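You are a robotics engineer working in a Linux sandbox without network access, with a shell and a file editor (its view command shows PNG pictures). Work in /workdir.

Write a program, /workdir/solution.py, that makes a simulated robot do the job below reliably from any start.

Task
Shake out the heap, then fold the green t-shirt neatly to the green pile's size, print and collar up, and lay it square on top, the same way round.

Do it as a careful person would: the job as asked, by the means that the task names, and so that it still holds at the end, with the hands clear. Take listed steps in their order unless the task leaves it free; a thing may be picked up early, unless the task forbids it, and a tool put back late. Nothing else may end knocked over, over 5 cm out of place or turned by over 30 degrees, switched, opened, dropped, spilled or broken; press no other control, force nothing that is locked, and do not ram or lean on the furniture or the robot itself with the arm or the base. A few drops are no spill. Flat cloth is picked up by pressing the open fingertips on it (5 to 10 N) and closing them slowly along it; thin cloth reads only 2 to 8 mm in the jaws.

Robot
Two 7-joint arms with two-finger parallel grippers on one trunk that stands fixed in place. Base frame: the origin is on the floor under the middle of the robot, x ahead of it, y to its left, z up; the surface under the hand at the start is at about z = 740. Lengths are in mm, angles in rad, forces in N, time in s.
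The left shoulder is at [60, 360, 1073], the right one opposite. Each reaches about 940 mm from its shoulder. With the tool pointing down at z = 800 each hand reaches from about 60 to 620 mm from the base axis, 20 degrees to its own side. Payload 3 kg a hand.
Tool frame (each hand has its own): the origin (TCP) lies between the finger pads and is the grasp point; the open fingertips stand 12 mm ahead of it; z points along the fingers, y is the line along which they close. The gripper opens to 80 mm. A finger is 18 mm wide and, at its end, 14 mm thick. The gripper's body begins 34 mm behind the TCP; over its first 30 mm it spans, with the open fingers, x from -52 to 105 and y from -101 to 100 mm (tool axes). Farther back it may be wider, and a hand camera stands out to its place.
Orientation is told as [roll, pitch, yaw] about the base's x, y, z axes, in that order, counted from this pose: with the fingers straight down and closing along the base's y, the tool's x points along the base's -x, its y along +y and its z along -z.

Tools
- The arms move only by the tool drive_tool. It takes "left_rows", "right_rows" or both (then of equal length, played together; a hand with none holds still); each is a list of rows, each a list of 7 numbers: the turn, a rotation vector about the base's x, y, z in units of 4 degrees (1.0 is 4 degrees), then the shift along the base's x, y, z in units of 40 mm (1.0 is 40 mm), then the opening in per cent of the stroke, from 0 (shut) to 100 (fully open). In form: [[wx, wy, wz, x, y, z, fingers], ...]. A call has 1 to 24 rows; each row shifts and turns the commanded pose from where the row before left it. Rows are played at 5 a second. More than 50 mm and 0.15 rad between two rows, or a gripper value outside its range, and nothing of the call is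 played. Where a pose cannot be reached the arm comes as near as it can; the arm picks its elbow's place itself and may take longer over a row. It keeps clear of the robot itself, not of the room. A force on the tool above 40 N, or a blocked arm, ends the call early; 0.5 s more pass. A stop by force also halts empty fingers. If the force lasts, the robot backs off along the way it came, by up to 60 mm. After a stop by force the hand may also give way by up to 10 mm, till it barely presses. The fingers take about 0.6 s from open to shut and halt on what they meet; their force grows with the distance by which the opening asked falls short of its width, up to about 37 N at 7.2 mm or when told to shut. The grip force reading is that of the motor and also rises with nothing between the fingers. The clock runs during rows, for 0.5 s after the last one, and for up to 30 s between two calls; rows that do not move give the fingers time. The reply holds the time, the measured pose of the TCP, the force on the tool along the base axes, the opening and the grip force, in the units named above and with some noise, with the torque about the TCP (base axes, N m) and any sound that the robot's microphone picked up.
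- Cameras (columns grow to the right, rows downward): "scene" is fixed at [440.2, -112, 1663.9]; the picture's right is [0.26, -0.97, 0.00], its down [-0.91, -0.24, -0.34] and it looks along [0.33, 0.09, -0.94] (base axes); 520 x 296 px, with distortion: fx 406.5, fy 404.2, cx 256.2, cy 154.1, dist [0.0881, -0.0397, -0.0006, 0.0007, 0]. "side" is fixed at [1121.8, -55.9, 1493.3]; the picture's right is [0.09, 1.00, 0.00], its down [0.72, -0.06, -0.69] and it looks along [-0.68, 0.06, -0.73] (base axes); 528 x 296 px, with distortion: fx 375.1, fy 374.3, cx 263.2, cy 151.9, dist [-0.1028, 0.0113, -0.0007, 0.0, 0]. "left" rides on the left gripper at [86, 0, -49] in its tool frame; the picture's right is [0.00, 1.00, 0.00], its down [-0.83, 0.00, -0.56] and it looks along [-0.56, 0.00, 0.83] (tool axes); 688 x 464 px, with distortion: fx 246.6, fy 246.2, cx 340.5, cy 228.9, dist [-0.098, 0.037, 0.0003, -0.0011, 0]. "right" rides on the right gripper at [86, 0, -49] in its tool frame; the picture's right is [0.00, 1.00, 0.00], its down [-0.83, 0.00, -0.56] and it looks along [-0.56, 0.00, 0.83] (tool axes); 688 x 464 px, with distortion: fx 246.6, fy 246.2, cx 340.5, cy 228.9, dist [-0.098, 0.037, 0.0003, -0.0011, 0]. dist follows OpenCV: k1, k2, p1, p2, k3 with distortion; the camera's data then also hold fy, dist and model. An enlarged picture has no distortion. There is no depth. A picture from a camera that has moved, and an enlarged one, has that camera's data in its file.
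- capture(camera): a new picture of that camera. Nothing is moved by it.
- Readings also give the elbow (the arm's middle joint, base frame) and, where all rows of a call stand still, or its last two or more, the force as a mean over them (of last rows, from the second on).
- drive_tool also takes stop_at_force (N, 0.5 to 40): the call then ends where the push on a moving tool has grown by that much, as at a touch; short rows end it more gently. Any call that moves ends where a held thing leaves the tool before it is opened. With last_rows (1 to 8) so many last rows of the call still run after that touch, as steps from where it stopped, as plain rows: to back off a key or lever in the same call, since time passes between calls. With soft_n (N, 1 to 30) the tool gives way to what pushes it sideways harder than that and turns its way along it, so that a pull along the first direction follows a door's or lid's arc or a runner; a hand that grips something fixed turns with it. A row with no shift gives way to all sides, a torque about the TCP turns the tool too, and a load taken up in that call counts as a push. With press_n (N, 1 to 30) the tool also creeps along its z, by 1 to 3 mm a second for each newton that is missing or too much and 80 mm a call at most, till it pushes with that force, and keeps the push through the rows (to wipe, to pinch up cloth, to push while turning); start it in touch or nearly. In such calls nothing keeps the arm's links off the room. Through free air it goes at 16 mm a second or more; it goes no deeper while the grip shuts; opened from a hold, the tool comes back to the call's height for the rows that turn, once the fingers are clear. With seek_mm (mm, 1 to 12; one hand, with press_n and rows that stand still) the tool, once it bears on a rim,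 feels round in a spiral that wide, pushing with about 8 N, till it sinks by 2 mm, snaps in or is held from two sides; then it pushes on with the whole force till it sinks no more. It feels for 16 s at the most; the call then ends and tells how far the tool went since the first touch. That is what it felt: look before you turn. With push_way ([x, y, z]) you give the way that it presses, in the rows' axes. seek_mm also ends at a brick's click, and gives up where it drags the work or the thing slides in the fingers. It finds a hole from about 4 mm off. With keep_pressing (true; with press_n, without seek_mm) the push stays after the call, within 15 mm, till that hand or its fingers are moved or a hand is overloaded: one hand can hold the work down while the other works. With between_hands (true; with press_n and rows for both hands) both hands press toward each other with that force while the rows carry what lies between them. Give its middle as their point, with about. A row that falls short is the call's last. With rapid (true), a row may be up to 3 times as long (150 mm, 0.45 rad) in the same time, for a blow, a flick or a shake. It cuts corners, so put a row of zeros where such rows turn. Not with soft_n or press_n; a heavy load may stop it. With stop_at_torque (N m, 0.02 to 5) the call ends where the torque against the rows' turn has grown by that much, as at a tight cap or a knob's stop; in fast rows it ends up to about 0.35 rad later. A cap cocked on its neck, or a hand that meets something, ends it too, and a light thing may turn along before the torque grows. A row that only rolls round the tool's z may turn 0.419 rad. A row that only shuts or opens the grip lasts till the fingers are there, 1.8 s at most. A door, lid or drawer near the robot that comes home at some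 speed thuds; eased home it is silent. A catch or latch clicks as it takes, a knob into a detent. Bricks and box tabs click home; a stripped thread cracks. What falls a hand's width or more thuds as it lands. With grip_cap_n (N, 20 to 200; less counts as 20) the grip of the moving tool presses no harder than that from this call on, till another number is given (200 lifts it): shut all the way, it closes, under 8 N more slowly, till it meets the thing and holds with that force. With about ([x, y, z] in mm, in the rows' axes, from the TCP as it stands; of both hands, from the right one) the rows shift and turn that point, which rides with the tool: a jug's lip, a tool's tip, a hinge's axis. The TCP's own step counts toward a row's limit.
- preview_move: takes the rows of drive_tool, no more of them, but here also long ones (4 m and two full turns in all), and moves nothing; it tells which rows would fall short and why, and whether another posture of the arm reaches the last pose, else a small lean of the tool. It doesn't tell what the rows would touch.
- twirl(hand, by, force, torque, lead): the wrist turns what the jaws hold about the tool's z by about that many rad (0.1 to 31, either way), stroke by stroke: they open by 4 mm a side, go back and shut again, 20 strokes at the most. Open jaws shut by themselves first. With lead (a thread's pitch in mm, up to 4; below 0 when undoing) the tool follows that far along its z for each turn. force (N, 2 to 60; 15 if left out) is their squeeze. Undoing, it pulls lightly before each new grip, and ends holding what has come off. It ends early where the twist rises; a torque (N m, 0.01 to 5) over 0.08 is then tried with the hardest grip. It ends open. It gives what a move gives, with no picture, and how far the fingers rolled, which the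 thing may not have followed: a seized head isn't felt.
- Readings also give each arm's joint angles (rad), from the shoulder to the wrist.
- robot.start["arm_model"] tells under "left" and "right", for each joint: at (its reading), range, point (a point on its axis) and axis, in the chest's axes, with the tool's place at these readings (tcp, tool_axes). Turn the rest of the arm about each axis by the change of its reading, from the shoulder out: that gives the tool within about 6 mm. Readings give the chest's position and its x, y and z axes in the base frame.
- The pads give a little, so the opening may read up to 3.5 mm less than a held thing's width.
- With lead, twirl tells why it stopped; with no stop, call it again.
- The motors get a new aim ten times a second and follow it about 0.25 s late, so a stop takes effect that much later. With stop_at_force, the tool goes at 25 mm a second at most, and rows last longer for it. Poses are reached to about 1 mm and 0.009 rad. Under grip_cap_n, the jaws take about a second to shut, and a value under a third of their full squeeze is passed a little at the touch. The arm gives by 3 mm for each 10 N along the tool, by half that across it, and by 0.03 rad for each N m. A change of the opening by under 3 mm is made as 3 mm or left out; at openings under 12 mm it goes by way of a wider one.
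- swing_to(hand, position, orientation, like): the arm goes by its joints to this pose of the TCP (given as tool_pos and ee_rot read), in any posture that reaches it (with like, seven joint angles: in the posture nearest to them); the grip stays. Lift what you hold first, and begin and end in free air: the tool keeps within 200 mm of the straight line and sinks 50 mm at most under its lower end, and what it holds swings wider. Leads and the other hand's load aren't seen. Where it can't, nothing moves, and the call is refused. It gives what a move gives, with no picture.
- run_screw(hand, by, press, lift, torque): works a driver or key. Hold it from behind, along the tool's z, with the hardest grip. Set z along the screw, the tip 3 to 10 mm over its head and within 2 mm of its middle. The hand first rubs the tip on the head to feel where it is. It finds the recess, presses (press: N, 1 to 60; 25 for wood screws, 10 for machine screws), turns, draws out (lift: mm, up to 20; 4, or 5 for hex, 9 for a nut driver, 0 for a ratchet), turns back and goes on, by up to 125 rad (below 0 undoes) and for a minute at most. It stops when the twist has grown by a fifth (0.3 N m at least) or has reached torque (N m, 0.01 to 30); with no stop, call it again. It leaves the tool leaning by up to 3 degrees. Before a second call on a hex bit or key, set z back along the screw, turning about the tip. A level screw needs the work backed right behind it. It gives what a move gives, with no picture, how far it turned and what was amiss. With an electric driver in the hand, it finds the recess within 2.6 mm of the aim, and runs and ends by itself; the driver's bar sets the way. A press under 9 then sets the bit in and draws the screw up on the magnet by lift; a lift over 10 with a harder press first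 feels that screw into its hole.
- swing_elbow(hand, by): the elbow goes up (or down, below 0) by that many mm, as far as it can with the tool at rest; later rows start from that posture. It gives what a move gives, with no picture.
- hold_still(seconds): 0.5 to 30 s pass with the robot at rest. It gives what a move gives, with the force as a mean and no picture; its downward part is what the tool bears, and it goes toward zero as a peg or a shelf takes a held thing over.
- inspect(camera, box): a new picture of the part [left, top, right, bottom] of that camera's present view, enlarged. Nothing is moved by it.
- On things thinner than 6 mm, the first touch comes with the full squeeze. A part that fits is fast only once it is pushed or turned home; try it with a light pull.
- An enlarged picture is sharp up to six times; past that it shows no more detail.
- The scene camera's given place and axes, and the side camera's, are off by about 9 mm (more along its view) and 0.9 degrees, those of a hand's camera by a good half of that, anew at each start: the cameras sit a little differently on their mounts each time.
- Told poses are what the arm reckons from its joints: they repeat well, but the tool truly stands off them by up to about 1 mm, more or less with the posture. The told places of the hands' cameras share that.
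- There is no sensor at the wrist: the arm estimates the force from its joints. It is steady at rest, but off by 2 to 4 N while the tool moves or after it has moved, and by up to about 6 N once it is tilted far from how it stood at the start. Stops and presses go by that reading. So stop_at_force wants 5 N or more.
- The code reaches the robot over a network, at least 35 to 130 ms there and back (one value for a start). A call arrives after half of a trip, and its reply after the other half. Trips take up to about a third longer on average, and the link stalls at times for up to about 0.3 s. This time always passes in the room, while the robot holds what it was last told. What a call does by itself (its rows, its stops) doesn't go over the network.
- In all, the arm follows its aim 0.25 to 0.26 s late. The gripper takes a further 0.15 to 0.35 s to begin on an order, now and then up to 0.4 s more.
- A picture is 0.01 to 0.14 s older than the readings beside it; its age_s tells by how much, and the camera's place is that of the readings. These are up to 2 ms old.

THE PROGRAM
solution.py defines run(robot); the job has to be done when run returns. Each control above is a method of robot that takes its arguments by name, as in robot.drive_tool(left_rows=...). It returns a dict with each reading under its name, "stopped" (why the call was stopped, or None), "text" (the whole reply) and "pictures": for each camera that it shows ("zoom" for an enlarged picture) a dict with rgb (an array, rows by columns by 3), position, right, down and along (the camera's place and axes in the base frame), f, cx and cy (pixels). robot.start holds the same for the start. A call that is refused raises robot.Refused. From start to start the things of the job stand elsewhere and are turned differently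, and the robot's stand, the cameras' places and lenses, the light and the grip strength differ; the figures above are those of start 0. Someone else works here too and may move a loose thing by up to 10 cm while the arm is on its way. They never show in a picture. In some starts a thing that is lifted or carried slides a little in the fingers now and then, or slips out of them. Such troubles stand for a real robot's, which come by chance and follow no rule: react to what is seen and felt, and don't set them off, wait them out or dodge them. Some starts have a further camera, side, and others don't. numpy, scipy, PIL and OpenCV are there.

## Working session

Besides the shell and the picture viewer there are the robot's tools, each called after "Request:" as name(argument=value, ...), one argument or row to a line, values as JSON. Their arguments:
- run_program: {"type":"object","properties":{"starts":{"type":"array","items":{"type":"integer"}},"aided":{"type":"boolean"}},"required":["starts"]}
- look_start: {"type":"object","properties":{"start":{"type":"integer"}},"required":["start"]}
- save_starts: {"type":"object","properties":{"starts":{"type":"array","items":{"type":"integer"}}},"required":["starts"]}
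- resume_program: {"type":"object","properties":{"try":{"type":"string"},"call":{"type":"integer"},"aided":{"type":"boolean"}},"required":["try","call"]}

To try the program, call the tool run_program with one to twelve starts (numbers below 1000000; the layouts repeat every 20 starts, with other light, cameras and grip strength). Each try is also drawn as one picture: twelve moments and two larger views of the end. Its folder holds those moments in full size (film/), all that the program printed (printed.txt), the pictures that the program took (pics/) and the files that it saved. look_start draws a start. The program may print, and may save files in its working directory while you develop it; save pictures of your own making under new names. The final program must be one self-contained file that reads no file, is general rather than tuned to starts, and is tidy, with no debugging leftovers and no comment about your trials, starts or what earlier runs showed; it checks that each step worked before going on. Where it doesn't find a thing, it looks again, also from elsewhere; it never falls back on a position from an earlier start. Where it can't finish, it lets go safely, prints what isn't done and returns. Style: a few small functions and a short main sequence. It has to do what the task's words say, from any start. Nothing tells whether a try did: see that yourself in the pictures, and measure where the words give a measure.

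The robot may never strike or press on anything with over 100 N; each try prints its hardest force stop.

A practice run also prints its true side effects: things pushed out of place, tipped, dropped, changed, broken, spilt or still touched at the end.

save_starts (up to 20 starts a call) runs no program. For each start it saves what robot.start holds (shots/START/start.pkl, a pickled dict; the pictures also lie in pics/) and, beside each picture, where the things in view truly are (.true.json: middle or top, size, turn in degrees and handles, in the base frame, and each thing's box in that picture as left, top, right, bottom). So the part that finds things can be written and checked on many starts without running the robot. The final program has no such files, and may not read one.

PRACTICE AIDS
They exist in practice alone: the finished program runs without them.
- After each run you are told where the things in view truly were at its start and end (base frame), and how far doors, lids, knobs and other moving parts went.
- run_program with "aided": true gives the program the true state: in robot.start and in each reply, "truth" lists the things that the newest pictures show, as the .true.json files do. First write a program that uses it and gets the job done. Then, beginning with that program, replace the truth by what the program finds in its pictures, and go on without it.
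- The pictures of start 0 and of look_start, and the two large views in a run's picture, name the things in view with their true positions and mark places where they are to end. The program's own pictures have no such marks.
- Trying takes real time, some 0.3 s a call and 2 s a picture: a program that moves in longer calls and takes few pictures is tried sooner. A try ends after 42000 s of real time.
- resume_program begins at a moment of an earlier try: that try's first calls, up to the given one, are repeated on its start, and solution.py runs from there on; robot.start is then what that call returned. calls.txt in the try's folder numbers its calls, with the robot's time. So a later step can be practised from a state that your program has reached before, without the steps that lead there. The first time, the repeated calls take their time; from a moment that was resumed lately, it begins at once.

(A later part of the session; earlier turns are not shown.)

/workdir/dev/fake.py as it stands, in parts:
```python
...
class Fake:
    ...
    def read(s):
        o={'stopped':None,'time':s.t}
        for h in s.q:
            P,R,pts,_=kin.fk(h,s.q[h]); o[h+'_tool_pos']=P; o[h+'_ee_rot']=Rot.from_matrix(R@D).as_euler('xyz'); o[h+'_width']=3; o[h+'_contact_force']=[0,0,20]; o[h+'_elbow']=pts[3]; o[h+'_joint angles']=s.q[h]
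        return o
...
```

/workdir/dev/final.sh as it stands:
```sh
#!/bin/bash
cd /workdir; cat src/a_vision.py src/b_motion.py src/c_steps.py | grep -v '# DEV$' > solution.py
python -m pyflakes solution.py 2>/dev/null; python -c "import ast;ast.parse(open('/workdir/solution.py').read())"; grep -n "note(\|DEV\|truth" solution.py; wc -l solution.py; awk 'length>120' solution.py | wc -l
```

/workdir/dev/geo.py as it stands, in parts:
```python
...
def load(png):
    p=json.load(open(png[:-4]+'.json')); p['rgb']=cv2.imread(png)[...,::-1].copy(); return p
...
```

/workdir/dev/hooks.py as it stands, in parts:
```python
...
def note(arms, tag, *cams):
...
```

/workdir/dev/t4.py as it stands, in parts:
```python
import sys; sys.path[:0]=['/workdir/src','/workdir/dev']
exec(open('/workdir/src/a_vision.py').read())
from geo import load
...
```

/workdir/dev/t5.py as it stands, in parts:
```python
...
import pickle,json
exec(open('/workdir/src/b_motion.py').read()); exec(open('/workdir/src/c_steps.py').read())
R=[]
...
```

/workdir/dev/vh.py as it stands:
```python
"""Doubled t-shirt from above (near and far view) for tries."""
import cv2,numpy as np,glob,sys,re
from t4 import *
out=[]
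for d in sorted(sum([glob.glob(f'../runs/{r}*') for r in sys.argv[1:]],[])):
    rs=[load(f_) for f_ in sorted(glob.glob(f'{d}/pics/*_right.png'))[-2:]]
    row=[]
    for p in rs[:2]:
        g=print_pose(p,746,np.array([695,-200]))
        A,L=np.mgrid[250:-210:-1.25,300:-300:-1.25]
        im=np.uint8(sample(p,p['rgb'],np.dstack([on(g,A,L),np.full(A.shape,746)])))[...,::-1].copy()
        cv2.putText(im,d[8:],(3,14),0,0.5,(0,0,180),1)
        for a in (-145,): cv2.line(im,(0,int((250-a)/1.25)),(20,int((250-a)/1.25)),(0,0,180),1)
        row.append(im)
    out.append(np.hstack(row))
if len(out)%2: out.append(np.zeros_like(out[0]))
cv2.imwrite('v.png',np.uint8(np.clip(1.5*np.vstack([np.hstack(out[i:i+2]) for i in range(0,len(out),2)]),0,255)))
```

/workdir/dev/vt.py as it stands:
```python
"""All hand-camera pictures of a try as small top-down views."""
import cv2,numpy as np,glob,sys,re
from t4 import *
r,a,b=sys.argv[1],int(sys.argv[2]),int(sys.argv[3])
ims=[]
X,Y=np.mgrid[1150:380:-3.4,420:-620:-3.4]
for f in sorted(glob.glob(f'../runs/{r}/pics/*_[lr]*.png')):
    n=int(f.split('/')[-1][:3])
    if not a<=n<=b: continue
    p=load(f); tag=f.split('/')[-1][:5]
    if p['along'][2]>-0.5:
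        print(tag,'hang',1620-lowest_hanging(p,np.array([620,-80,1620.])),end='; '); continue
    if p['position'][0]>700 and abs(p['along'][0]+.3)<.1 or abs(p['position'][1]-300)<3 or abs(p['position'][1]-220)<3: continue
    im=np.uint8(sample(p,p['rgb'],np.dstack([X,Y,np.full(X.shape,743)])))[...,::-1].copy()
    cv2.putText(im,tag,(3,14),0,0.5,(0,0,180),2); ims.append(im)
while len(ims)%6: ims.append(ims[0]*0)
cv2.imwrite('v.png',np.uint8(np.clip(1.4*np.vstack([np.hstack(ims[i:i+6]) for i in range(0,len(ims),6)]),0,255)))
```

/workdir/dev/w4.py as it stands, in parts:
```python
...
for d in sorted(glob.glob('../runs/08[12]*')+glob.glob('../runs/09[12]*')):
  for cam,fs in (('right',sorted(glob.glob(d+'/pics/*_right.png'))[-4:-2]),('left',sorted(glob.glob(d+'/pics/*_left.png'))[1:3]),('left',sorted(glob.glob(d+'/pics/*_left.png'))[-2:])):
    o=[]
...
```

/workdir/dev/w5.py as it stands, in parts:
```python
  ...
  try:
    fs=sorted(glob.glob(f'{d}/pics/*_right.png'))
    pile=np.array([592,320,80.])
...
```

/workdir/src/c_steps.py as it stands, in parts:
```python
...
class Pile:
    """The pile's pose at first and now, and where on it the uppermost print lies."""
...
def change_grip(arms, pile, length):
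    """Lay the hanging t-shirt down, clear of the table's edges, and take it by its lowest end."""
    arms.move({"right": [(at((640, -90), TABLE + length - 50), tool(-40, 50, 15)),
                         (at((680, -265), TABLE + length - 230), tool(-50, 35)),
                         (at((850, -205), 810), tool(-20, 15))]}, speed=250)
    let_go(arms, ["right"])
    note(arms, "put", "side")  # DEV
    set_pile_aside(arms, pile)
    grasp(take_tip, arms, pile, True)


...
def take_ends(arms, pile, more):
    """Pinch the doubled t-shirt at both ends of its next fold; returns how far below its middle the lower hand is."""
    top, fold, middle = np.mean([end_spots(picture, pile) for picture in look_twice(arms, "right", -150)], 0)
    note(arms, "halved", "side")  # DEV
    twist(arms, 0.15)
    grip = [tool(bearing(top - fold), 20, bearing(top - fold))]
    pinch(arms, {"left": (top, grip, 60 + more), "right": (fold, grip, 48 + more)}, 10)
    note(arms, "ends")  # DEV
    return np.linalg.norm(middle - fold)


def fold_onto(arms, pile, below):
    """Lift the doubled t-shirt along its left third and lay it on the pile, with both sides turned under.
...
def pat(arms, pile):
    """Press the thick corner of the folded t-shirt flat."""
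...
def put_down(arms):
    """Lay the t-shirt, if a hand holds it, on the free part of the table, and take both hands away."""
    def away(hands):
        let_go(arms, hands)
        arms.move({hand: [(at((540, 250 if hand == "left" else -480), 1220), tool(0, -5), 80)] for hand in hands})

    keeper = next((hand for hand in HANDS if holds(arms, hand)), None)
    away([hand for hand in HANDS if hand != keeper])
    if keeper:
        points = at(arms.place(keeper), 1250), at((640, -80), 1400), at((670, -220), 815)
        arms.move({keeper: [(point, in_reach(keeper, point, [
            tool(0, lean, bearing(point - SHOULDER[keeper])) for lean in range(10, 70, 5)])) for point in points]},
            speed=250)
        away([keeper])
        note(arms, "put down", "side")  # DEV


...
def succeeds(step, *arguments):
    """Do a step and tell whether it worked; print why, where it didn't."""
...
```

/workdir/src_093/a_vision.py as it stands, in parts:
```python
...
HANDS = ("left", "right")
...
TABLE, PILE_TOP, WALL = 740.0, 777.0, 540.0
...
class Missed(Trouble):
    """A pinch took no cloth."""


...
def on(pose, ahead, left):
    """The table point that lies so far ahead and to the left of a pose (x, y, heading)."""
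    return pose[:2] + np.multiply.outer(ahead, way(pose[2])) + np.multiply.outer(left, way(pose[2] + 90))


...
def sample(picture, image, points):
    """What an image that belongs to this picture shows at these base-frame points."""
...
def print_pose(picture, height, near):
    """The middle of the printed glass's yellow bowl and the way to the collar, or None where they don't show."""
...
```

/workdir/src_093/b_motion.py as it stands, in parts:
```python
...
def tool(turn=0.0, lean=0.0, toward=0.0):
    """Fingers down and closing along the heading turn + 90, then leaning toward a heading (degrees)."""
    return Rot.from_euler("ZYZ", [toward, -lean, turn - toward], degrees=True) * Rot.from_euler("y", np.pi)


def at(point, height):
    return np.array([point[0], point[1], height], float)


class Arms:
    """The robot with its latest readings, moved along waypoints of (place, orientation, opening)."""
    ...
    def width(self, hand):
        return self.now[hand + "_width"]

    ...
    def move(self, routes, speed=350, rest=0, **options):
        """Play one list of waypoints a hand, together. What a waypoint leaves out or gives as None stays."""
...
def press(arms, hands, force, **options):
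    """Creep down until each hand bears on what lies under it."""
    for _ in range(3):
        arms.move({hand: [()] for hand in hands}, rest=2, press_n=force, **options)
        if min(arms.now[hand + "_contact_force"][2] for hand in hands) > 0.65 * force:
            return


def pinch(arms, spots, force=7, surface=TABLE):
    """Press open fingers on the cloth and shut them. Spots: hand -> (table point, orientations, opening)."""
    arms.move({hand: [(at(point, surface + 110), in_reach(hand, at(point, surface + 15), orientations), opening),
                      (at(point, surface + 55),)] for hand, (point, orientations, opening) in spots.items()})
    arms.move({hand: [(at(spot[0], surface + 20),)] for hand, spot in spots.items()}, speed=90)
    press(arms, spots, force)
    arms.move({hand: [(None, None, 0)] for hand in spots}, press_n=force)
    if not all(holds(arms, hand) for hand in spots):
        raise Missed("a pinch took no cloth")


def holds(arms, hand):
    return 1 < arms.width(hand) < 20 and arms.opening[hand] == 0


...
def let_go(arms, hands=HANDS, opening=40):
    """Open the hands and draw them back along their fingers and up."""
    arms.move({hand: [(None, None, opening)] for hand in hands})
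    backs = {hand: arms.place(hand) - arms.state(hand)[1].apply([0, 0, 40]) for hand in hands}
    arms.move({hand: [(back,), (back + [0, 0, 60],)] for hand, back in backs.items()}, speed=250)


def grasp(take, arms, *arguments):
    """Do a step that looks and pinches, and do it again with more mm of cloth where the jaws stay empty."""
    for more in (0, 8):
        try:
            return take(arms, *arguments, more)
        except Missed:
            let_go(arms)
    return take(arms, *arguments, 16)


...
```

```bash
cd /workdir; bash dev/final.sh; cd dev; for d in ../runs/095*; do echo $d; grep "^fold:\|FAULT\|MISS\|^top" $d/printed.txt | cut -c1-110; done; python vt.py 095_start605 120 999; cp v.png v1.png; python vt.py 095_start603 80 999; cp v.png v2.png; grep -v "^twist" ../runs/095_start605/printed.txt | sed -n '/FAULT/,$p' | cut -c1-100
```

```text
752 solution.py
0
../runs/095_start600
FAULT drop
fold: the right hand has lost the cloth
  MISS left [ -1.   1. -18.] [ 609.  270. 1053.]
  MISS right [  1.  -0. -38.] [ 589.  -95. 1700.]
  MISS right [ 3.  1. 12.] [ 639. -192.  760.]
fold: the print does not show
top [-24.  -3.   6. 807.] reach [ 184. -191.  146. -146.]
../runs/095_start601
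top [-41.  -3.  -3. 807.] reach [ 165. -212.  135. -147.]
fold: the t-shirt does not lie neatly on the pile
fold: the print does not show
top [-30.  -5.   4. 807.] reach [ 172. -190.  141. -146.]
FAULT reject
fold: rejected
top [-30.  -8.   4. 807.] reach [ 184. -197.  135. -147.]
../runs/095_start602
FAULT shifted
fold: the print does not show
top [-26.   8.   3. 807.] reach [ 183. -183.  148. -134.]
../runs/095_start603
FAULT left_shake
fold: the left hand has lost the cloth
  MISS left [ -0.  -0. -19.] [ 503.   62. 1546.]
fold: the shoulders do not lie open
fold: stopped in row 1 (left hand): the force on the tool passed its limit at 40 N (the readings are from afte
fold: stopped in row 1 (left hand): the force on the tool passed its limit at 40 N (the readings are from afte
  MISS right [ 3.  0. 12.] [ 616. -209.  760.]
../runs/095_start604
FAULT right_half
fold: the right hand has lost the cloth
fold: stopped in row 1 (left hand): the force on the tool passed its limit at 40 N (the readings are from afte
fold: the print does not show
fold: stopped in row 2 (right hand): the force on the tool passed its limit at 45 N (the readings are from aft
../runs/095_start605
FAULT left_onto
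fold: the left hand has lost the cloth
fold: stopped in row 1 (left hand): the force on the tool passed its limit at 40 N (the readings are from afte
fold: a pinch took no cloth
fold: a pinch took no cloth
fold: a pinch took no cloth
../runs/095_start606
FAULT drop
fold: the right hand has lost the cloth
  MISS left [ -0.  -0. -17.] [ 608.  270. 1053.]
  MISS right [ -0.  -0. -38.] [ 589.  -95. 1700.]
fold: stopped in row 4 (right hand): the held thing left the tool; the commanded pose is now the measured one
  MISS left [ -1.  -0. -24.] [ 596.  231. 1419.]
  MISS right [ -0.  -0. -17.] [ 674. -261. 1073.]
fold: the print does not show
top [-24.   5.   3. 807.] reach [ 185. -206.  151. -140.]
../runs/095_start607
top [-32.   7.   4. 807.] reach [ 180. -190.  153. -140.]
FAULT reject
fold: rejected
fold: the print does not show
top [-29.   4.   4. 807.] reach [ 182. -193.  150. -142.]
../runs/095_start608
FAULT shifted
fold: the print does not show
top [-28.   5.   4. 807.] reach [ 189. -191.  151. -139.]
../runs/095_start609
FAULT left_shake
fold: the left hand has lost the cloth
  MISS left [ -1.  -0. -39.] [ 503.   64. 1567.]
top [-22.  -2.   2. 807.] reach [ 181. -219.  139. -143.]
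fold: the t-shirt does not lie neatly on the pile
fold: the print does not show
../runs/095_start610
FAULT right_half
fold: the right hand has lost the cloth
top [-30.   7.   5. 807.] reach [ 177. -189.  145. -140.]
../runs/095_start611
FAULT left_onto
fold: the left hand has lost the cloth
fold: the print does not show
top [-29.   5.   5. 807.] reach [ 176. -189.  137. -148.]
162_l hang 472.0; 164_l hang 472.0; 193_l hang 718.0; 195_l hang 718.0; 219_l hang 744.0; 221_l hang 744.0; 248_l hang 760.0; 250_l hang 752.0; 102_l hang 784.0; 104_l hang 778.0; 157_l hang 702.0; 159_l hang 702.0; 185_l hang 722.0; 187_l hang 722.0; 202_l hang 720.0; 204_l hang 718.0; 230_l hang 752.0; 232_l hang 746.0; 258_l hang 780.0; 260_l hang 770.0; 286_l hang 790.0; 288_l hang 778.0; 316_l hang 734.0; 318_l hang 738.0; 342_l hang 760.0; 344_l hang 760.0; 367_l hang 754.0; 369_l hang 760.0; 401_l hang 724.0; 403_l hang 720.0; 428_l hang 742.0; 430_l hang 736.0; 454_l hang 756.0; 457_l hang 744.0; 482_l hang 754.0; 484_l hang 760.0; 511_l hang 778.0; 513_l hang 776.0; 538_l hang 776.0; 540_l hang 778.0; 563_l hang 784.0; 565_l hang 788.0; 587_l hang 782.0; 589_l hang 780.0; FAULT left_onto
fold: the left hand has lost the cloth
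hang 472.0 t=253.8 w 79.9 3.4 el 341
put t=263.7 w 79.9 40.1 el 356
pile [581. 315.  83.] off [-261.   41.   99.]
tip [597.  51.] -58 t=277.2 w 79.9 79.9 el 338
hang 718.0 t=296.9 w 79.9 6.5 el 342
tip [ 663. -136.] -94 t=303.0 w 79.9 6.1 el 309
diag t=314.3 w 4.4 6.1 el 356
area 140675 False t=324.4 w 79.9 6.1 el 283
hang 744.0 t=339.3 w 79.9 6.1 el 341
tip [ 662. -115.] -87 t=345.6 w 79.9 5.8 el 308
diag t=362.4 w 2.4 5.8 el 366
area 147754 False t=371.2 w 79.6 5.4 el 276
hang 756.0 t=388.1 w 79.6 3.7 el 341
tip [ 631. -129.] -62 t=394.3 w 79.6 3.4 el 309
fold: stopped in row 1 (left hand): the force on the tool passed its limit at 40 N (the readings are
put down t=419.1 w 79.9 79.9 el 357
anywhere [512. 178.] t=421.1 w 79.9 79.9 el 339
anywhere [512. 178.] t=434.1 w 79.9 79.9 el 340
anywhere [512. 178.] t=448.0 w 79.9 79.9 el 340
fold: a pinch took no cloth
anywhere [512. 178.] t=465.1 w 79.9 79.9 el 340
anywhere [512. 178.] t=479.7 w 79.9 79.9 el 340
anywhere [512. 178.] t=493.1 w 79.9 79.9 el 340
fold: a pinch took no cloth
anywhere [512. 178.] t=509.6 w 79.9 79.9 el 340
anywhere [512. 178.] t=522.7 w 79.9 79.9 el 340
anywhere [512. 178.] t=536.6 w 79.9 79.9 el 340
fold: a pinch took no cloth
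Not done: the t-shirt does not lie neatly folded on the pile.
pile [574. 327.  78.] off [-268.   52.   95.]
slid t=587.4 w 0.0 0.0 el 354
pile [839. 288. -15.] off [-3. 13.  1.]
end t=595.8 w 79.9 79.6 el 346
                                                                                                    
```

View /workdir/dev/v1.png

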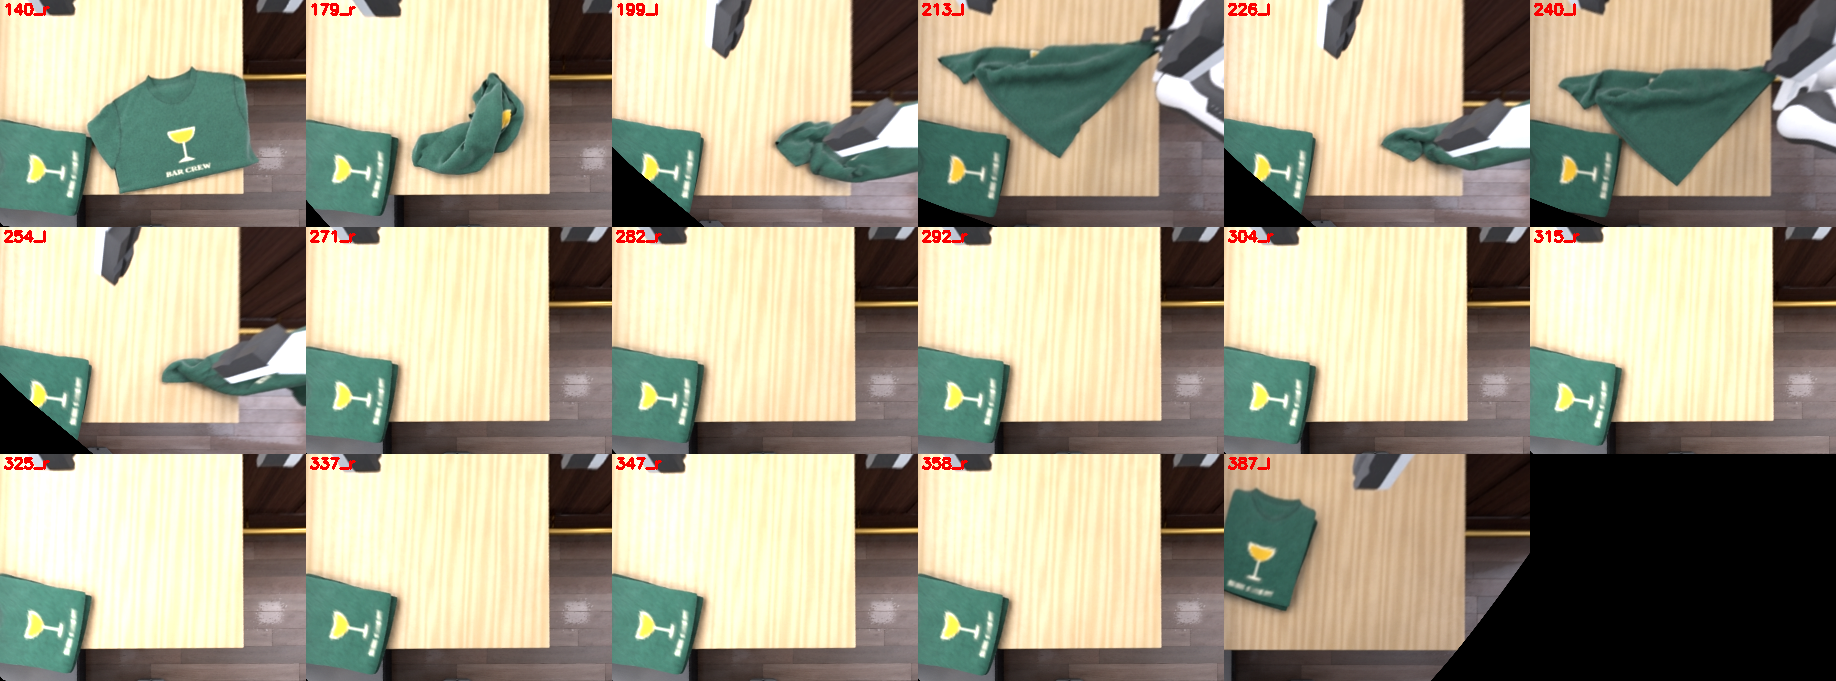

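View /workdir/dev/v2.png

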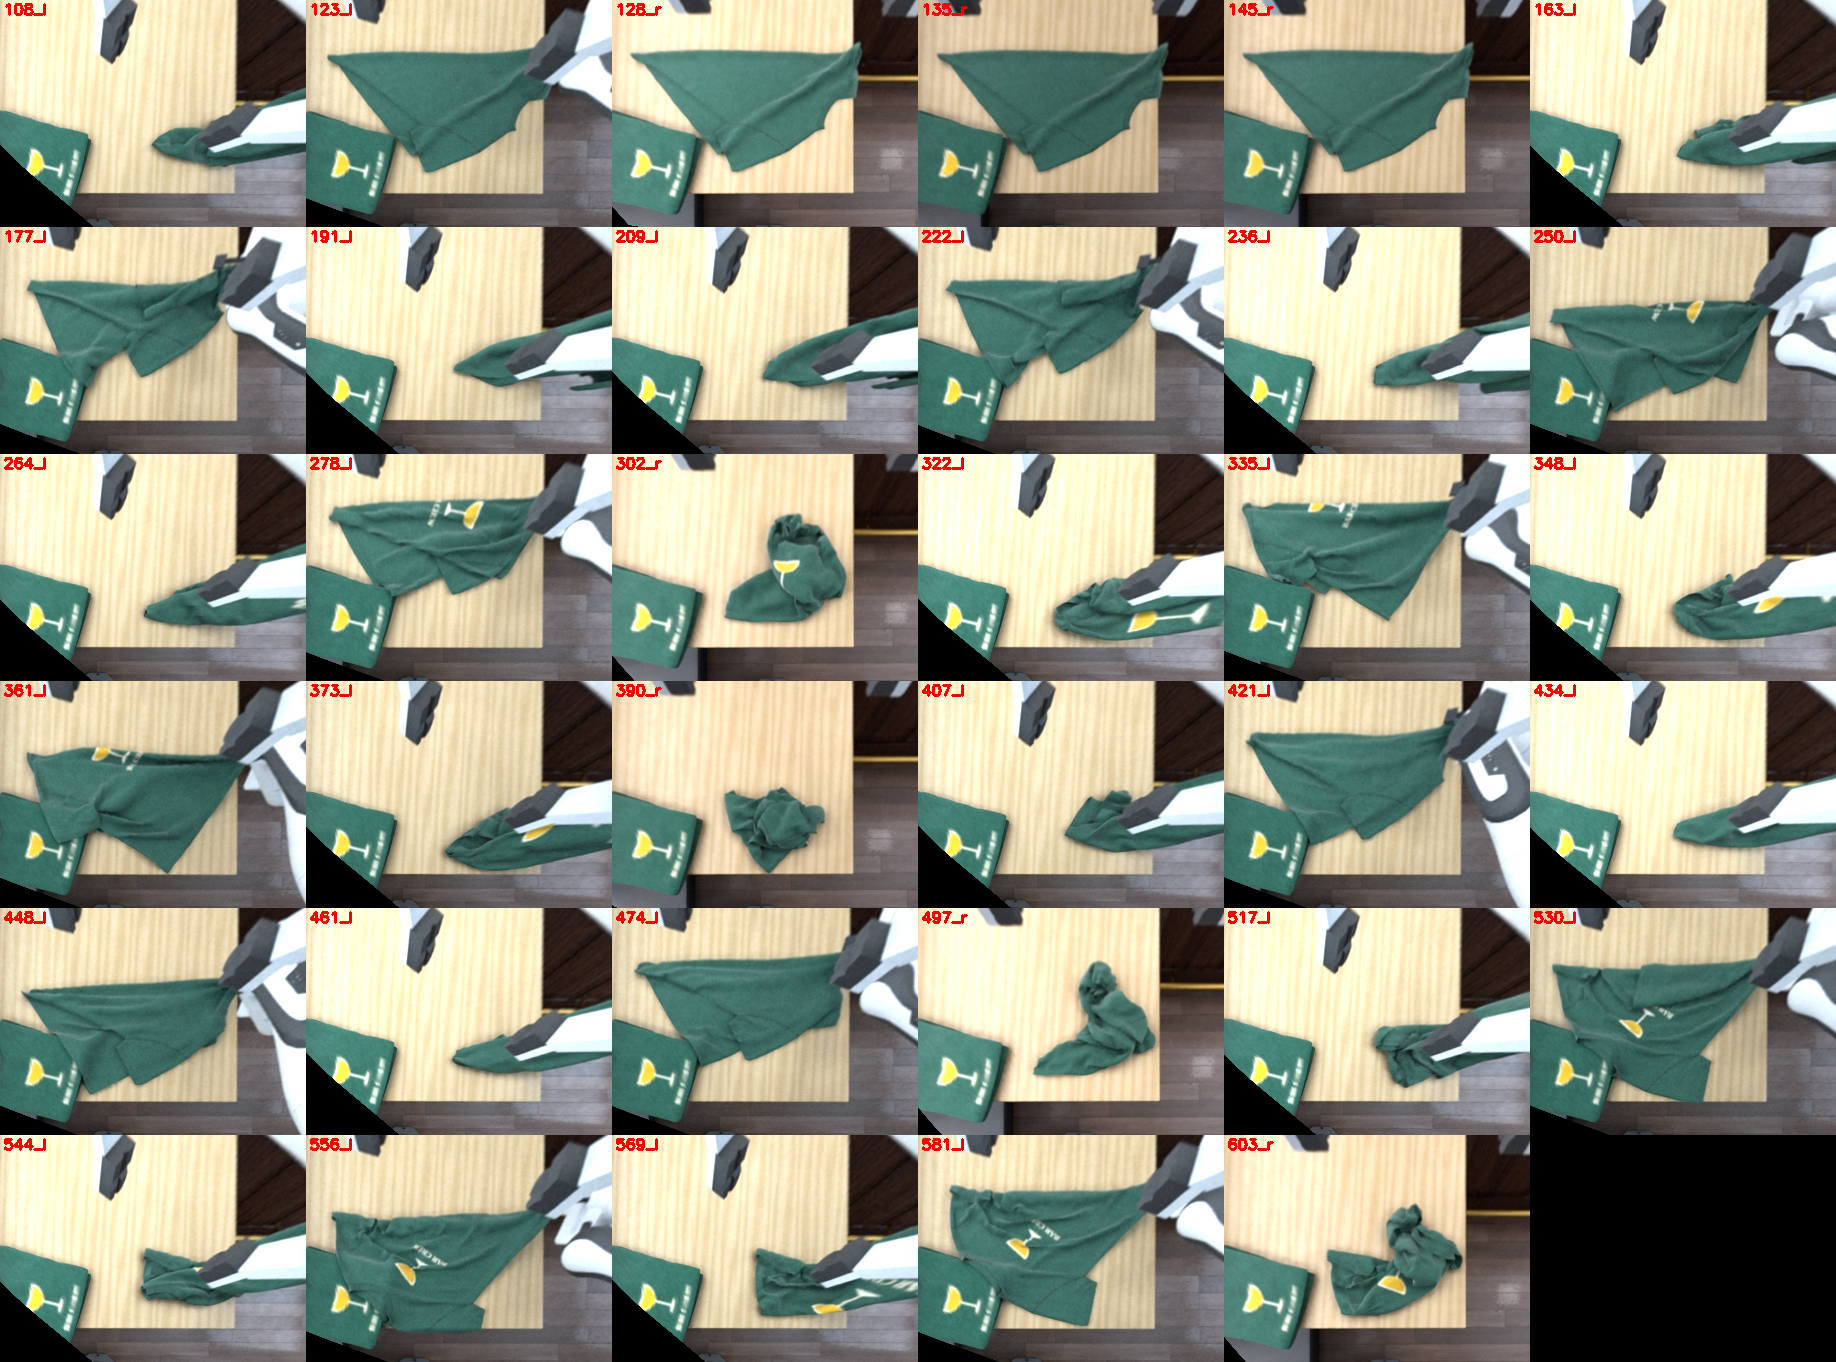

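```bash
cd /workdir/dev; awk '$2>392 && $2<412' ../runs/095_start605/calls.txt; grep -B3 "^fold: stopped" ../runs/095_start60[3456]/printed.txt | cut -c1-260; sed -n '1,/^fold:/p' ../runs/095_start601/printed.txt; cat > w6.py <<'EOF'
"""Each check of a fold in a try, with the flat and doubled views before it."""
import cv2,numpy as np,glob,sys,re
from t4 import *
rows=[]
for r in sys.argv[1:]:
    r,k=r.split(':'); fs=sorted(glob.glob(f'../runs/{r}/pics/*.png'))
    ix=[i for i,f in enumerate(fs) if f.endswith('scene.png')][1:]
    i=ix[int(k)]
    L=[load(f) for f in fs[:i] if f.endswith('left.png')][-2:]; R=[load(f) for f in fs[:i] if f.endswith('right.png')][-4:]
    row=[]
    for p,z,near,s in ((R[0],743,(765,-138),1.7),(R[2],746,(695,-200),1.5),(L[0],795,(590,300),1.1),(L[1],795,(590,300),1.1)):
        g=print_pose(p,z,np.array(near)); A,B=np.mgrid[210:-210:-1,200:-200:-1]*s
        row.append(np.uint8(sample(p,p['rgb'],np.dstack([on(g,A+(25 if z>744 else -20),B),np.full(A.shape,z)])))[...,::-1].copy())
    cv2.putText(row[0],r,(3,14),0,0.5,(0,0,180),1); rows.append(np.hstack(row))
cv2.imwrite('v.png',np.uint8(np.clip(1.5*np.vstack(rows),0,255)))
EOF
python w6.py 095_start601:0 095_start609:0 095_start606:0
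```

```text
215 394.3 s drive_tool
216 394.3 s capture
217 396.4 s drive_tool
218 397.3 s drive_tool
219 398.5 s drive_tool
220 399.7 s drive_tool
221 400.6 s drive_tool
222 402.0 s drive_tool
223 403.4 s drive_tool
224 405.8 s drive_tool
225 411.9 s drive_tool
../runs/095_start603/printed.txt-twist 0.23 t=263.8 w 80.0 2.5 el 338
../runs/095_start603/printed.txt-hang 722.0 t=269.2 w 80.0 2.5 el 342
../runs/095_start603/printed.txt-tip [668. -82.] -82 t=275.4 w 80.0 2.5 el 310
../runs/095_start603/printed.txt:fold: stopped in row 1 (left hand): the force on the tool passed its limit at 40 N (the readings are from after the stop); the commanded pose is now the measured one
--
../runs/095_start603/printed.txt-twist 0.81 t=560.0 w 80.0 2.5 el 338
../runs/095_start603/printed.txt-hang 757.0 t=564.5 w 80.0 2.5 el 340
../runs/095_start603/printed.txt-tip [571. -51.] -84 t=570.8 w 80.0 2.5 el 309
../runs/095_start603/printed.txt:fold: stopped in row 1 (left hand): the force on the tool passed its limit at 40 N (the readings are from after the stop); the commanded pose is now the measured one
--
../runs/095_start604/printed.txt-tip [666.  39.] -54 t=428.2 w 80.1 80.1 el 339
../runs/095_start604/printed.txt-hang 789.0 t=446.1 w 80.1 3.3 el 342
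../runs/095_start604/printed.txt-tip [ 536. -121.] -47 t=452.8 w 80.1 3.3 el 309
../runs/095_start604/printed.txt:fold: stopped in row 1 (left hand): the force on the tool passed its limit at 40 N (the readings are from after the stop); the commanded pose is now the measured one
--
../runs/095_start604/printed.txt-put t=919.3 w 79.5 40.2 el 356
../runs/095_start604/printed.txt-pile [599. 326.  76.] off [-189.   35.   88.]
../runs/095_start604/printed.txt-tip [607. 111.] -62 t=933.4 w 79.5 80.1 el 339
../runs/095_start604/printed.txt:fold: stopped in row 2 (right hand): the force on the tool passed its limit at 45 N (the readings are from after the stop); the commanded pose is now the measured one
--
../runs/095_start605/printed.txt-twist 0.18 t=383.7 w 79.6 5.4 el 339
../runs/095_start605/printed.txt-hang 756.0 t=388.1 w 79.6 3.7 el 341
../runs/095_start605/printed.txt-tip [ 631. -129.] -62 t=394.3 w 79.6 3.4 el 309
../runs/095_start605/printed.txt:fold: stopped in row 1 (left hand): the force on the tool passed its limit at 40 N (the readings are from after the stop); the commanded pose is now the measured one
--
../runs/095_start606/printed.txt-  MISS left [ -0.  -0. -17.] [ 608.  270. 1053.]
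../runs/095_start606/printed.txt-  MISS right [ -0.  -0. -38.] [ 589.  -95. 1700.]
../runs/095_start606/printed.txt-anywhere [ 680. -260.] t=85.4 w 79.6 80.0 el 341
../runs/095_start606/printed.txt:fold: stopped in row 4 (right hand): the held thing left the tool; the commanded pose is now the measured one
pile [786. 319.  -6.] off [0. 0. 0.]
slid t=33.7 w 0.0 0.0 el 290
pile [591. 320.  80.] off [-194.    2.   86.]
tip [ 766. -102.] -130 t=51.2 w 79.7 79.7 el 336
twist 1.24 t=55.6 w 79.7 79.7 el 338
hang 762.0 t=70.1 w 79.7 2.8 el 341
tip [655. -69.] -82 t=76.2 w 79.7 2.8 el 309
diag t=88.3 w 3.7 2.8 el 362
area 227670 True t=97.2 w 79.7 2.8 el 281
spread [[[561.0, -85.0], [835.0, -378.0]], [[567.0, -75.0], [840.0, -369.0]]] t=106.9 w 79.7 79.7 el 337
twist 0.84 t=110.6 w 79.7 79.7 el 338
shaken t=130.0 w 2.5 3.4 el 309
flat t=135.0 w 2.5 3.4 el 241
flat [ 757. -150.    3.] [ 252. -219.  219.]
flat [ 763. -139.    3.] [ 251. -217.  221.]
twist 0.79 t=149.0 w 79.7 80.0 el 343
seams t=160.8 w 2.2 2.5 el 268
pile [591. 320.  80.] off [-194.    2.   86.]
halved [ 702. -217.   11.] [ 209.  154. -154.]
halved [ 702. -208.   11.] [ 212.  151. -151.]
halved t=185.8 w 79.4 79.4 el 341
twist -0.14 t=189.3 w 79.4 79.4 el 341
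ends t=199.7 w 4.3 3.4 el 191
top [-41.  -3.  -3. 807.] reach [ 165. -212.  135. -147.]
folded t=231.3 w 80.0 79.7 el 355
fold: the t-shirt does not lie neatly on the pile
```

View /workdir/dev/v.png

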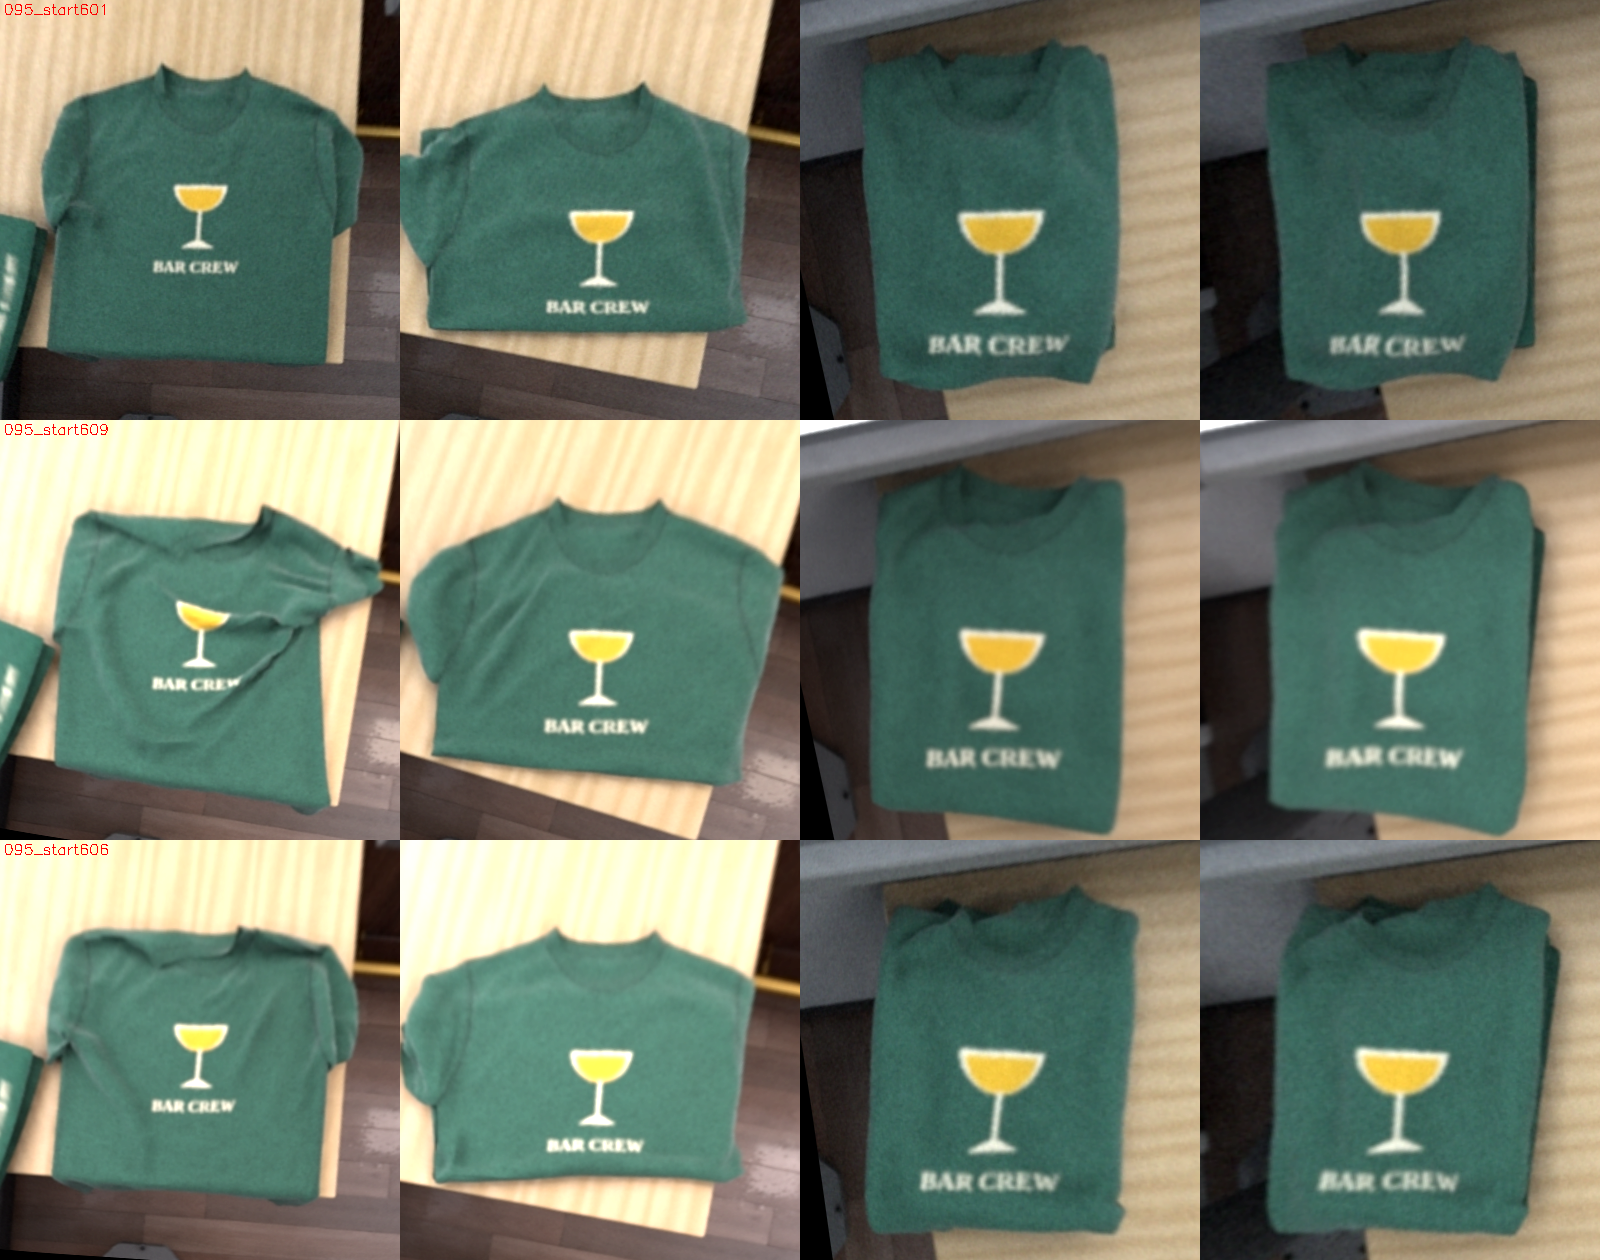

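```bash
cd /workdir/dev; python - <<'EOF'
import glob,re
for d in sorted(glob.glob('../runs/0[6-9]*')):
    try: L=open(d+'/printed.txt').read().split('\n')
    except: continue
    h=[];e='';s=''
    for l in L:
        if l.startswith('halved ['): h.append(re.sub(r'\s+',' ',l[7:]).replace('.',''))
        if l.startswith('seams'): s=' '.join(l.split()[3:5])
        if l.startswith('ends'): e=' '.join(l.split()[3:5])
        if l.startswith('top') and e and d[8:11]>='070': print(d[8:],'seams',s,h[-2:],'ends',e,re.sub(r'\s+',' ',l).replace('.',''))
EOF
ls ../runs/095_start601/film; sed -n 100,135p ../runs/095_start601/calls.txt | tr '\n' ';'; ls ../runs/095_start601/pics | grep png | head -40 | tr '\n' ' '
```

```text
074_start102 seams 3.9 3.5 ['[ 686 -203 13] [ 215 143 -143]', '[ 698 -199 13] [ 220 143 -145]'] ends 7.4 5.1 top [-41 2 2 807] reach [ 172 -192 140 -142]
074_start109 seams 4.1 4.1 ['[ 683 -205 12] [ 219 143 -149]', '[ 700 -205 12] [ 222 142 -150]'] ends 4.8 5.2 top [-36 1 3 807] reach [ 169 -202 134 -141]
074_start115 seams 3.4 4.0 ['[ 703 -215 11] [ 214 146 -150]', '[ 700 -200 11] [ 213 145 -151]'] ends 8.4 6.2 top [-35 -1 2 807] reach [ 178 -194 150 -134]
074_start117 seams 3.7 3.7 ['[ 693 -198 12] [ 217 138 -143]', '[ 691 -196 11] [ 217 140 -144]'] ends 6.8 3.7 top [-34 2 2 807] reach [ 182 -194 154 -136]
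077_start204 seams 3.6 2.7 ['[ 705 -210 8] [ 210 150 -162]', '[ 695 -215 8] [ 211 149 -163]'] ends 6.3 2.5 top [-14 1 2 807] reach [ 188 -183 153 -136]
078_start202 seams  ['[ 688 -199 11] [ 218 139 -145]', '[ 691 -198 13] [ 219 132 -140]'] ends 7.0 4.7 top [-29 2 3 807] reach [ 182 -191 146 -133]
079_start201 seams  ['[ 691 -212 11] [ 210 143 -140]', '[ 681 -200 11] [ 215 141 -140]'] ends 6.8 2.6 top [-33 1 4 807] reach [ 180 -184 150 -135]
090_start217 seams 3.6 3.3 ['[ 688 -197 12] [ 216 136 -142]', '[ 689 -196 12] [ 215 137 -142]'] ends 6.6 4.0 top [-33 7 4 807] reach [ 180 -195 149 -141]
094_start500 seams 3.9 2.7 ['[ 689 -183 14] [ 220 134 -143]', '[ 690 -194 13] [ 220 137 -146]'] ends 7.0 3.5 top [-34 2 2 807] reach [ 170 -181 140 -131]
095_start600 seams 3.5 3.5 ['[ 697 -191 11] [ 210 144 -152]', '[ 696 -211 11] [ 211 143 -154]'] ends 6.9 2.7 top [-24 -3 6 807] reach [ 184 -191 146 -146]
095_start601 seams 2.2 2.5 ['[ 702 -217 11] [ 209 154 -154]', '[ 702 -208 11] [ 212 151 -151]'] ends 4.3 3.4 top [-41 -3 -3 807] reach [ 165 -212 135 -147]
095_start601 seams 3.1 3.1 ['[ 697 -210 11] [ 207 148 -149]', '[ 702 -199 11] [ 212 145 -148]'] ends 6.8 3.1 top [-30 -5 4 807] reach [ 172 -190 141 -146]
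095_start601 seams 2.5 3.4 ['[ 698 -207 10] [ 210 148 -155]', '[ 702 -197 10] [ 215 146 -155]'] ends 6.2 2.5 top [-30 -8 4 807] reach [ 184 -197 135 -147]
095_start602 seams 3.6 3.3 ['[ 692 -198 14] [ 217 135 -147]', '[ 688 -194 13] [ 217 138 -150]'] ends 6.9 4.0 top [-26 8 3 807] reach [ 183 -183 148 -134]
095_start606 seams 4.2 3.6 ['[ 713 -196 11] [ 201 139 -168]', '[ 713 -203 11] [ 206 136 -171]'] ends 6.5 4.8 top [-24 5 3 807] reach [ 185 -206 151 -140]
095_start607 seams 3.8 3.5 ['[ 686 -196 14] [ 213 129 -137]', '[ 684 -212 13] [ 212 132 -139]'] ends 5.6 4.2 top [-32 7 4 807] reach [ 180 -190 153 -140]
095_start607 seams 3.5 3.5 ['[ 684 -194 13] [ 211 132 -138]', '[ 683 -209 12] [ 210 129 -139]'] ends 6.6 6.3 top [-29 4 4 807] reach [ 182 -193 150 -142]
095_start608 seams 3.3 3.6 ['[ 691 -200 12] [ 219 132 -144]', '[ 688 -203 12] [ 219 126 -146]'] ends 6.6 5.9 top [-28 5 4 807] reach [ 189 -191 151 -139]
095_start609 seams 2.4 2.2 ['[ 725 -181 17] [ 215 133 -176]', '[ 722 -183 17] [ 217 133 -175]'] ends 6.2 5.0 top [-22 -2 2 807] reach [ 181 -219 139 -143]
095_start610 seams 3.2 2.2 ['[ 681 -193 13] [ 216 129 -144]', '[ 685 -195 12] [ 216 132 -147]'] ends 7.0 4.8 top [-30 7 5 807] reach [ 177 -189 145 -140]
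095_start611 seams 3.2 4.6 ['[ 703 -157 19] [ 201 118 -144]', '[ 704 -171 18] [ 207 118 -145]'] ends 6.4 3.9 top [-29 5 5 807] reach [ 176 -189 137 -148]
00_0s.png
01_35s.png
02_88s.png
03_130s.png
04_183s.png
05_272s.png
06_383s.png
07_589s.png
08_685s.png
09_803s.png
10_942s.png
11_1001s.png
100 183.4 s capture;101 185.8 s drive_tool;102 186.1 s capture;103 189.3 s drive_tool;104 191.8 s drive_tool;105 192.9 s drive_tool;106 194.1 s drive_tool;107 199.7 s drive_tool;108 201.9 s drive_tool;109 205.4 s drive_tool;110 208.6 s drive_tool;111 211.8 s drive_tool;112 212.8 s drive_tool;113 214.1 s drive_tool;114 216.3 s drive_tool;115 218.7 s drive_tool;116 219.8 s drive_tool;117 221.0 s drive_tool;118 222.2 s drive_tool;119 223.9 s drive_tool;120 226.2 s drive_tool;121 226.3 s capture;122 228.9 s drive_tool;123 228.9 s capture;124 231.3 s drive_tool;125 231.6 s capture;126 231.7 s capture;127 232.9 s drive_tool;128 234.2 s drive_tool;129 236.8 s drive_tool;130 239.3 s drive_tool;131 239.4 s capture;132 241.8 s drive_tool;133 242.8 s drive_tool;134 244.0 s drive_tool;135 245.2 s drive_tool;000_left.png 000_right.png 000_scene.png 000_side.png 002_left.png 004_left.png 023_left.png 026_left.png 029_right.png 032_right.png 034_left.png 035_side.png 046_left.png 048_left.png 049_side.png 053_left.png 063_side.png 069_left.png 074_right.png 076_right.png 079_side.png 093_side.png 098_right.png 100_right.png 118_left.png 120_left.png 123_right.png 126_right.png 128_side.png 150_left.png 153_left.png 155_side.png 156_scene.png 161_right.png 174_left.png 176_left.png 177_side.png 183_side.png 185_left.png 187_left.png 
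```

```bash
cd /workdir; python - <<'EOF'
s=open('src/b_motion.py').read()
old='''    press(arms, spots, force)
    arms.move({hand: [(None, None, 0)] for hand in spots}, press_n=force)
    if not all'''
new='''    press(arms, spots, force)
    try:
        arms.move({hand: [(None, None, 0)] for hand in spots}, press_n=force)
    except Trouble as stop:
        raise Missed(stop)
    if not all'''
assert old in s
open('src/b_motion.py','w').write(s.replace(old,new))
s=open('src/a_vision.py').read()
s=s.replace('"""A pinch took no cloth."""','"""A pinch took no proper hold of the cloth."""')
open('src/a_vision.py','w').write(s)
s=open('src/b_motion.py').read()
s=s.replace('and do it again with more mm of cloth where the jaws stay empty."""','and do it again with more mm of cloth where the pinch misses."""')
open('src/b_motion.py','w').write(s)
s=open('src/c_steps.py').read()
old='''    note(arms, "ends")  # DEV
'''
new='''    note(arms, "ends")  # DEV
    if arms.width("left") < 5.2 - more / 20:
        raise Missed("the left hand has not taken the hem along")
'''
assert old in s; s=s.replace(old,new)
old='''keeper = next((hand for hand in HANDS if holds(arms, hand)), None)'''
assert old in s; s=s.replace(old,'''keeper = next((hand for hand in ("right", "left") if holds(arms, hand)), None)''')
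s=s.replace('(at((640, -90), TABLE + length - 50), tool(-40, 50, 15))','(at((630, -140), TABLE + length - 40), tool(-40, 50, 15))').replace('(at((680, -265), TABLE','(at((730, -265), TABLE').replace('(at((850, -205), 810)','(at((865, -205), 810)')
open('src/c_steps.py','w').write(s)
EOF
cat > dev/r2.py <<'EOF'


def run(robot):
    arms, pile = Arms(robot), Pile()
    pile.pose = pile.home = np.array([591, 320, 80.])
    let_go(arms)
    try: below = take_ends(arms, pile, 8)
    except Missed:
        let_go(arms); below = take_ends(arms, pile, 16)
    fold_onto(arms, pile, below)
    pat(arms, pile)
    succeeds(check_fold, arms, pile)
    print("POSE", *pile.pose)
    print(" " * 1200)
EOF
bash dev/mk.sh src/a_vision.py src/b_motion.py src/c_steps.py dev/hooks.py dev/r2.py
```

```text
(no output)
```

Request:
resume_program(
  try="095_start601",
  call=107,
)

```text
start 601: the program ran to its end; ended at 262 s after 31 calls; force stops 0; side effects: staff pile was pushed out of place; picture: runs/096_start601/film.png
truly, at the start (base frame, mm): green t-shirt middle [698.0, -233.0, 784.0], its own corners (two of the hem, then the upper outer ends) [[792.0, -225.0, 743.0], [688.0, -251.0, 742.0], [779.0, -108.0, 752.0], [767.0, -292.0, 741.0]], the middle of its top edge [589.0, -201.0, 744.0], 12% lying open; folded green t-shirt middle [781.0, 319.0, 769.0], turned -96.0 degrees; folded green t-shirt middle [785.0, 306.0, 749.0], turned -98.0 degrees
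truly, at the end (base frame, mm): green t-shirt middle [581.0, 306.0, 792.0], its own corners (two of the hem, then the upper outer ends) [[551.0, 444.0, 784.0], [666.0, 405.0, 785.0], [540.0, 397.0, 780.0], [584.0, 360.0, 796.0]], the middle of its top edge [620.0, 485.0, 783.0], 29% lying open
  MISS left [ -0.   2. -11.] [764. -47. 858.]
halved [ 698. -199.    9.] [ 206.  154. -157.]
halved [ 699. -186.   11.] [ 216.  145. -151.]
halved t=215.4 w 80.0 80.0 el 340
ends t=226.0 w 8.1 8.7 el 196
top [-30. -10.   2. 807.] reach [ 178. -194.  145. -146.]
folded t=262.1 w 79.7 79.7 el 353
POSE 591.0 320.0 80.0
```

```bash
cd /workdir; bash dev/final.sh; cd dev; python vr.py 096; cp v.png v1.png; python vh.py 096; python - <<'EOF'
import cv2,numpy as np
a,b=cv2.imread('v1.png'),cv2.imread('v.png')[:,:960]
b=np.pad(b,((0,0),(0,a.shape[1]-960),(0,0)))
cv2.imwrite('v.png',np.vstack([a,b]))
EOF
```

```text
757 solution.py
0
096_start601 top [-30. -10.   2. 807.] reach [ 178. -194.  145. -146.]
```

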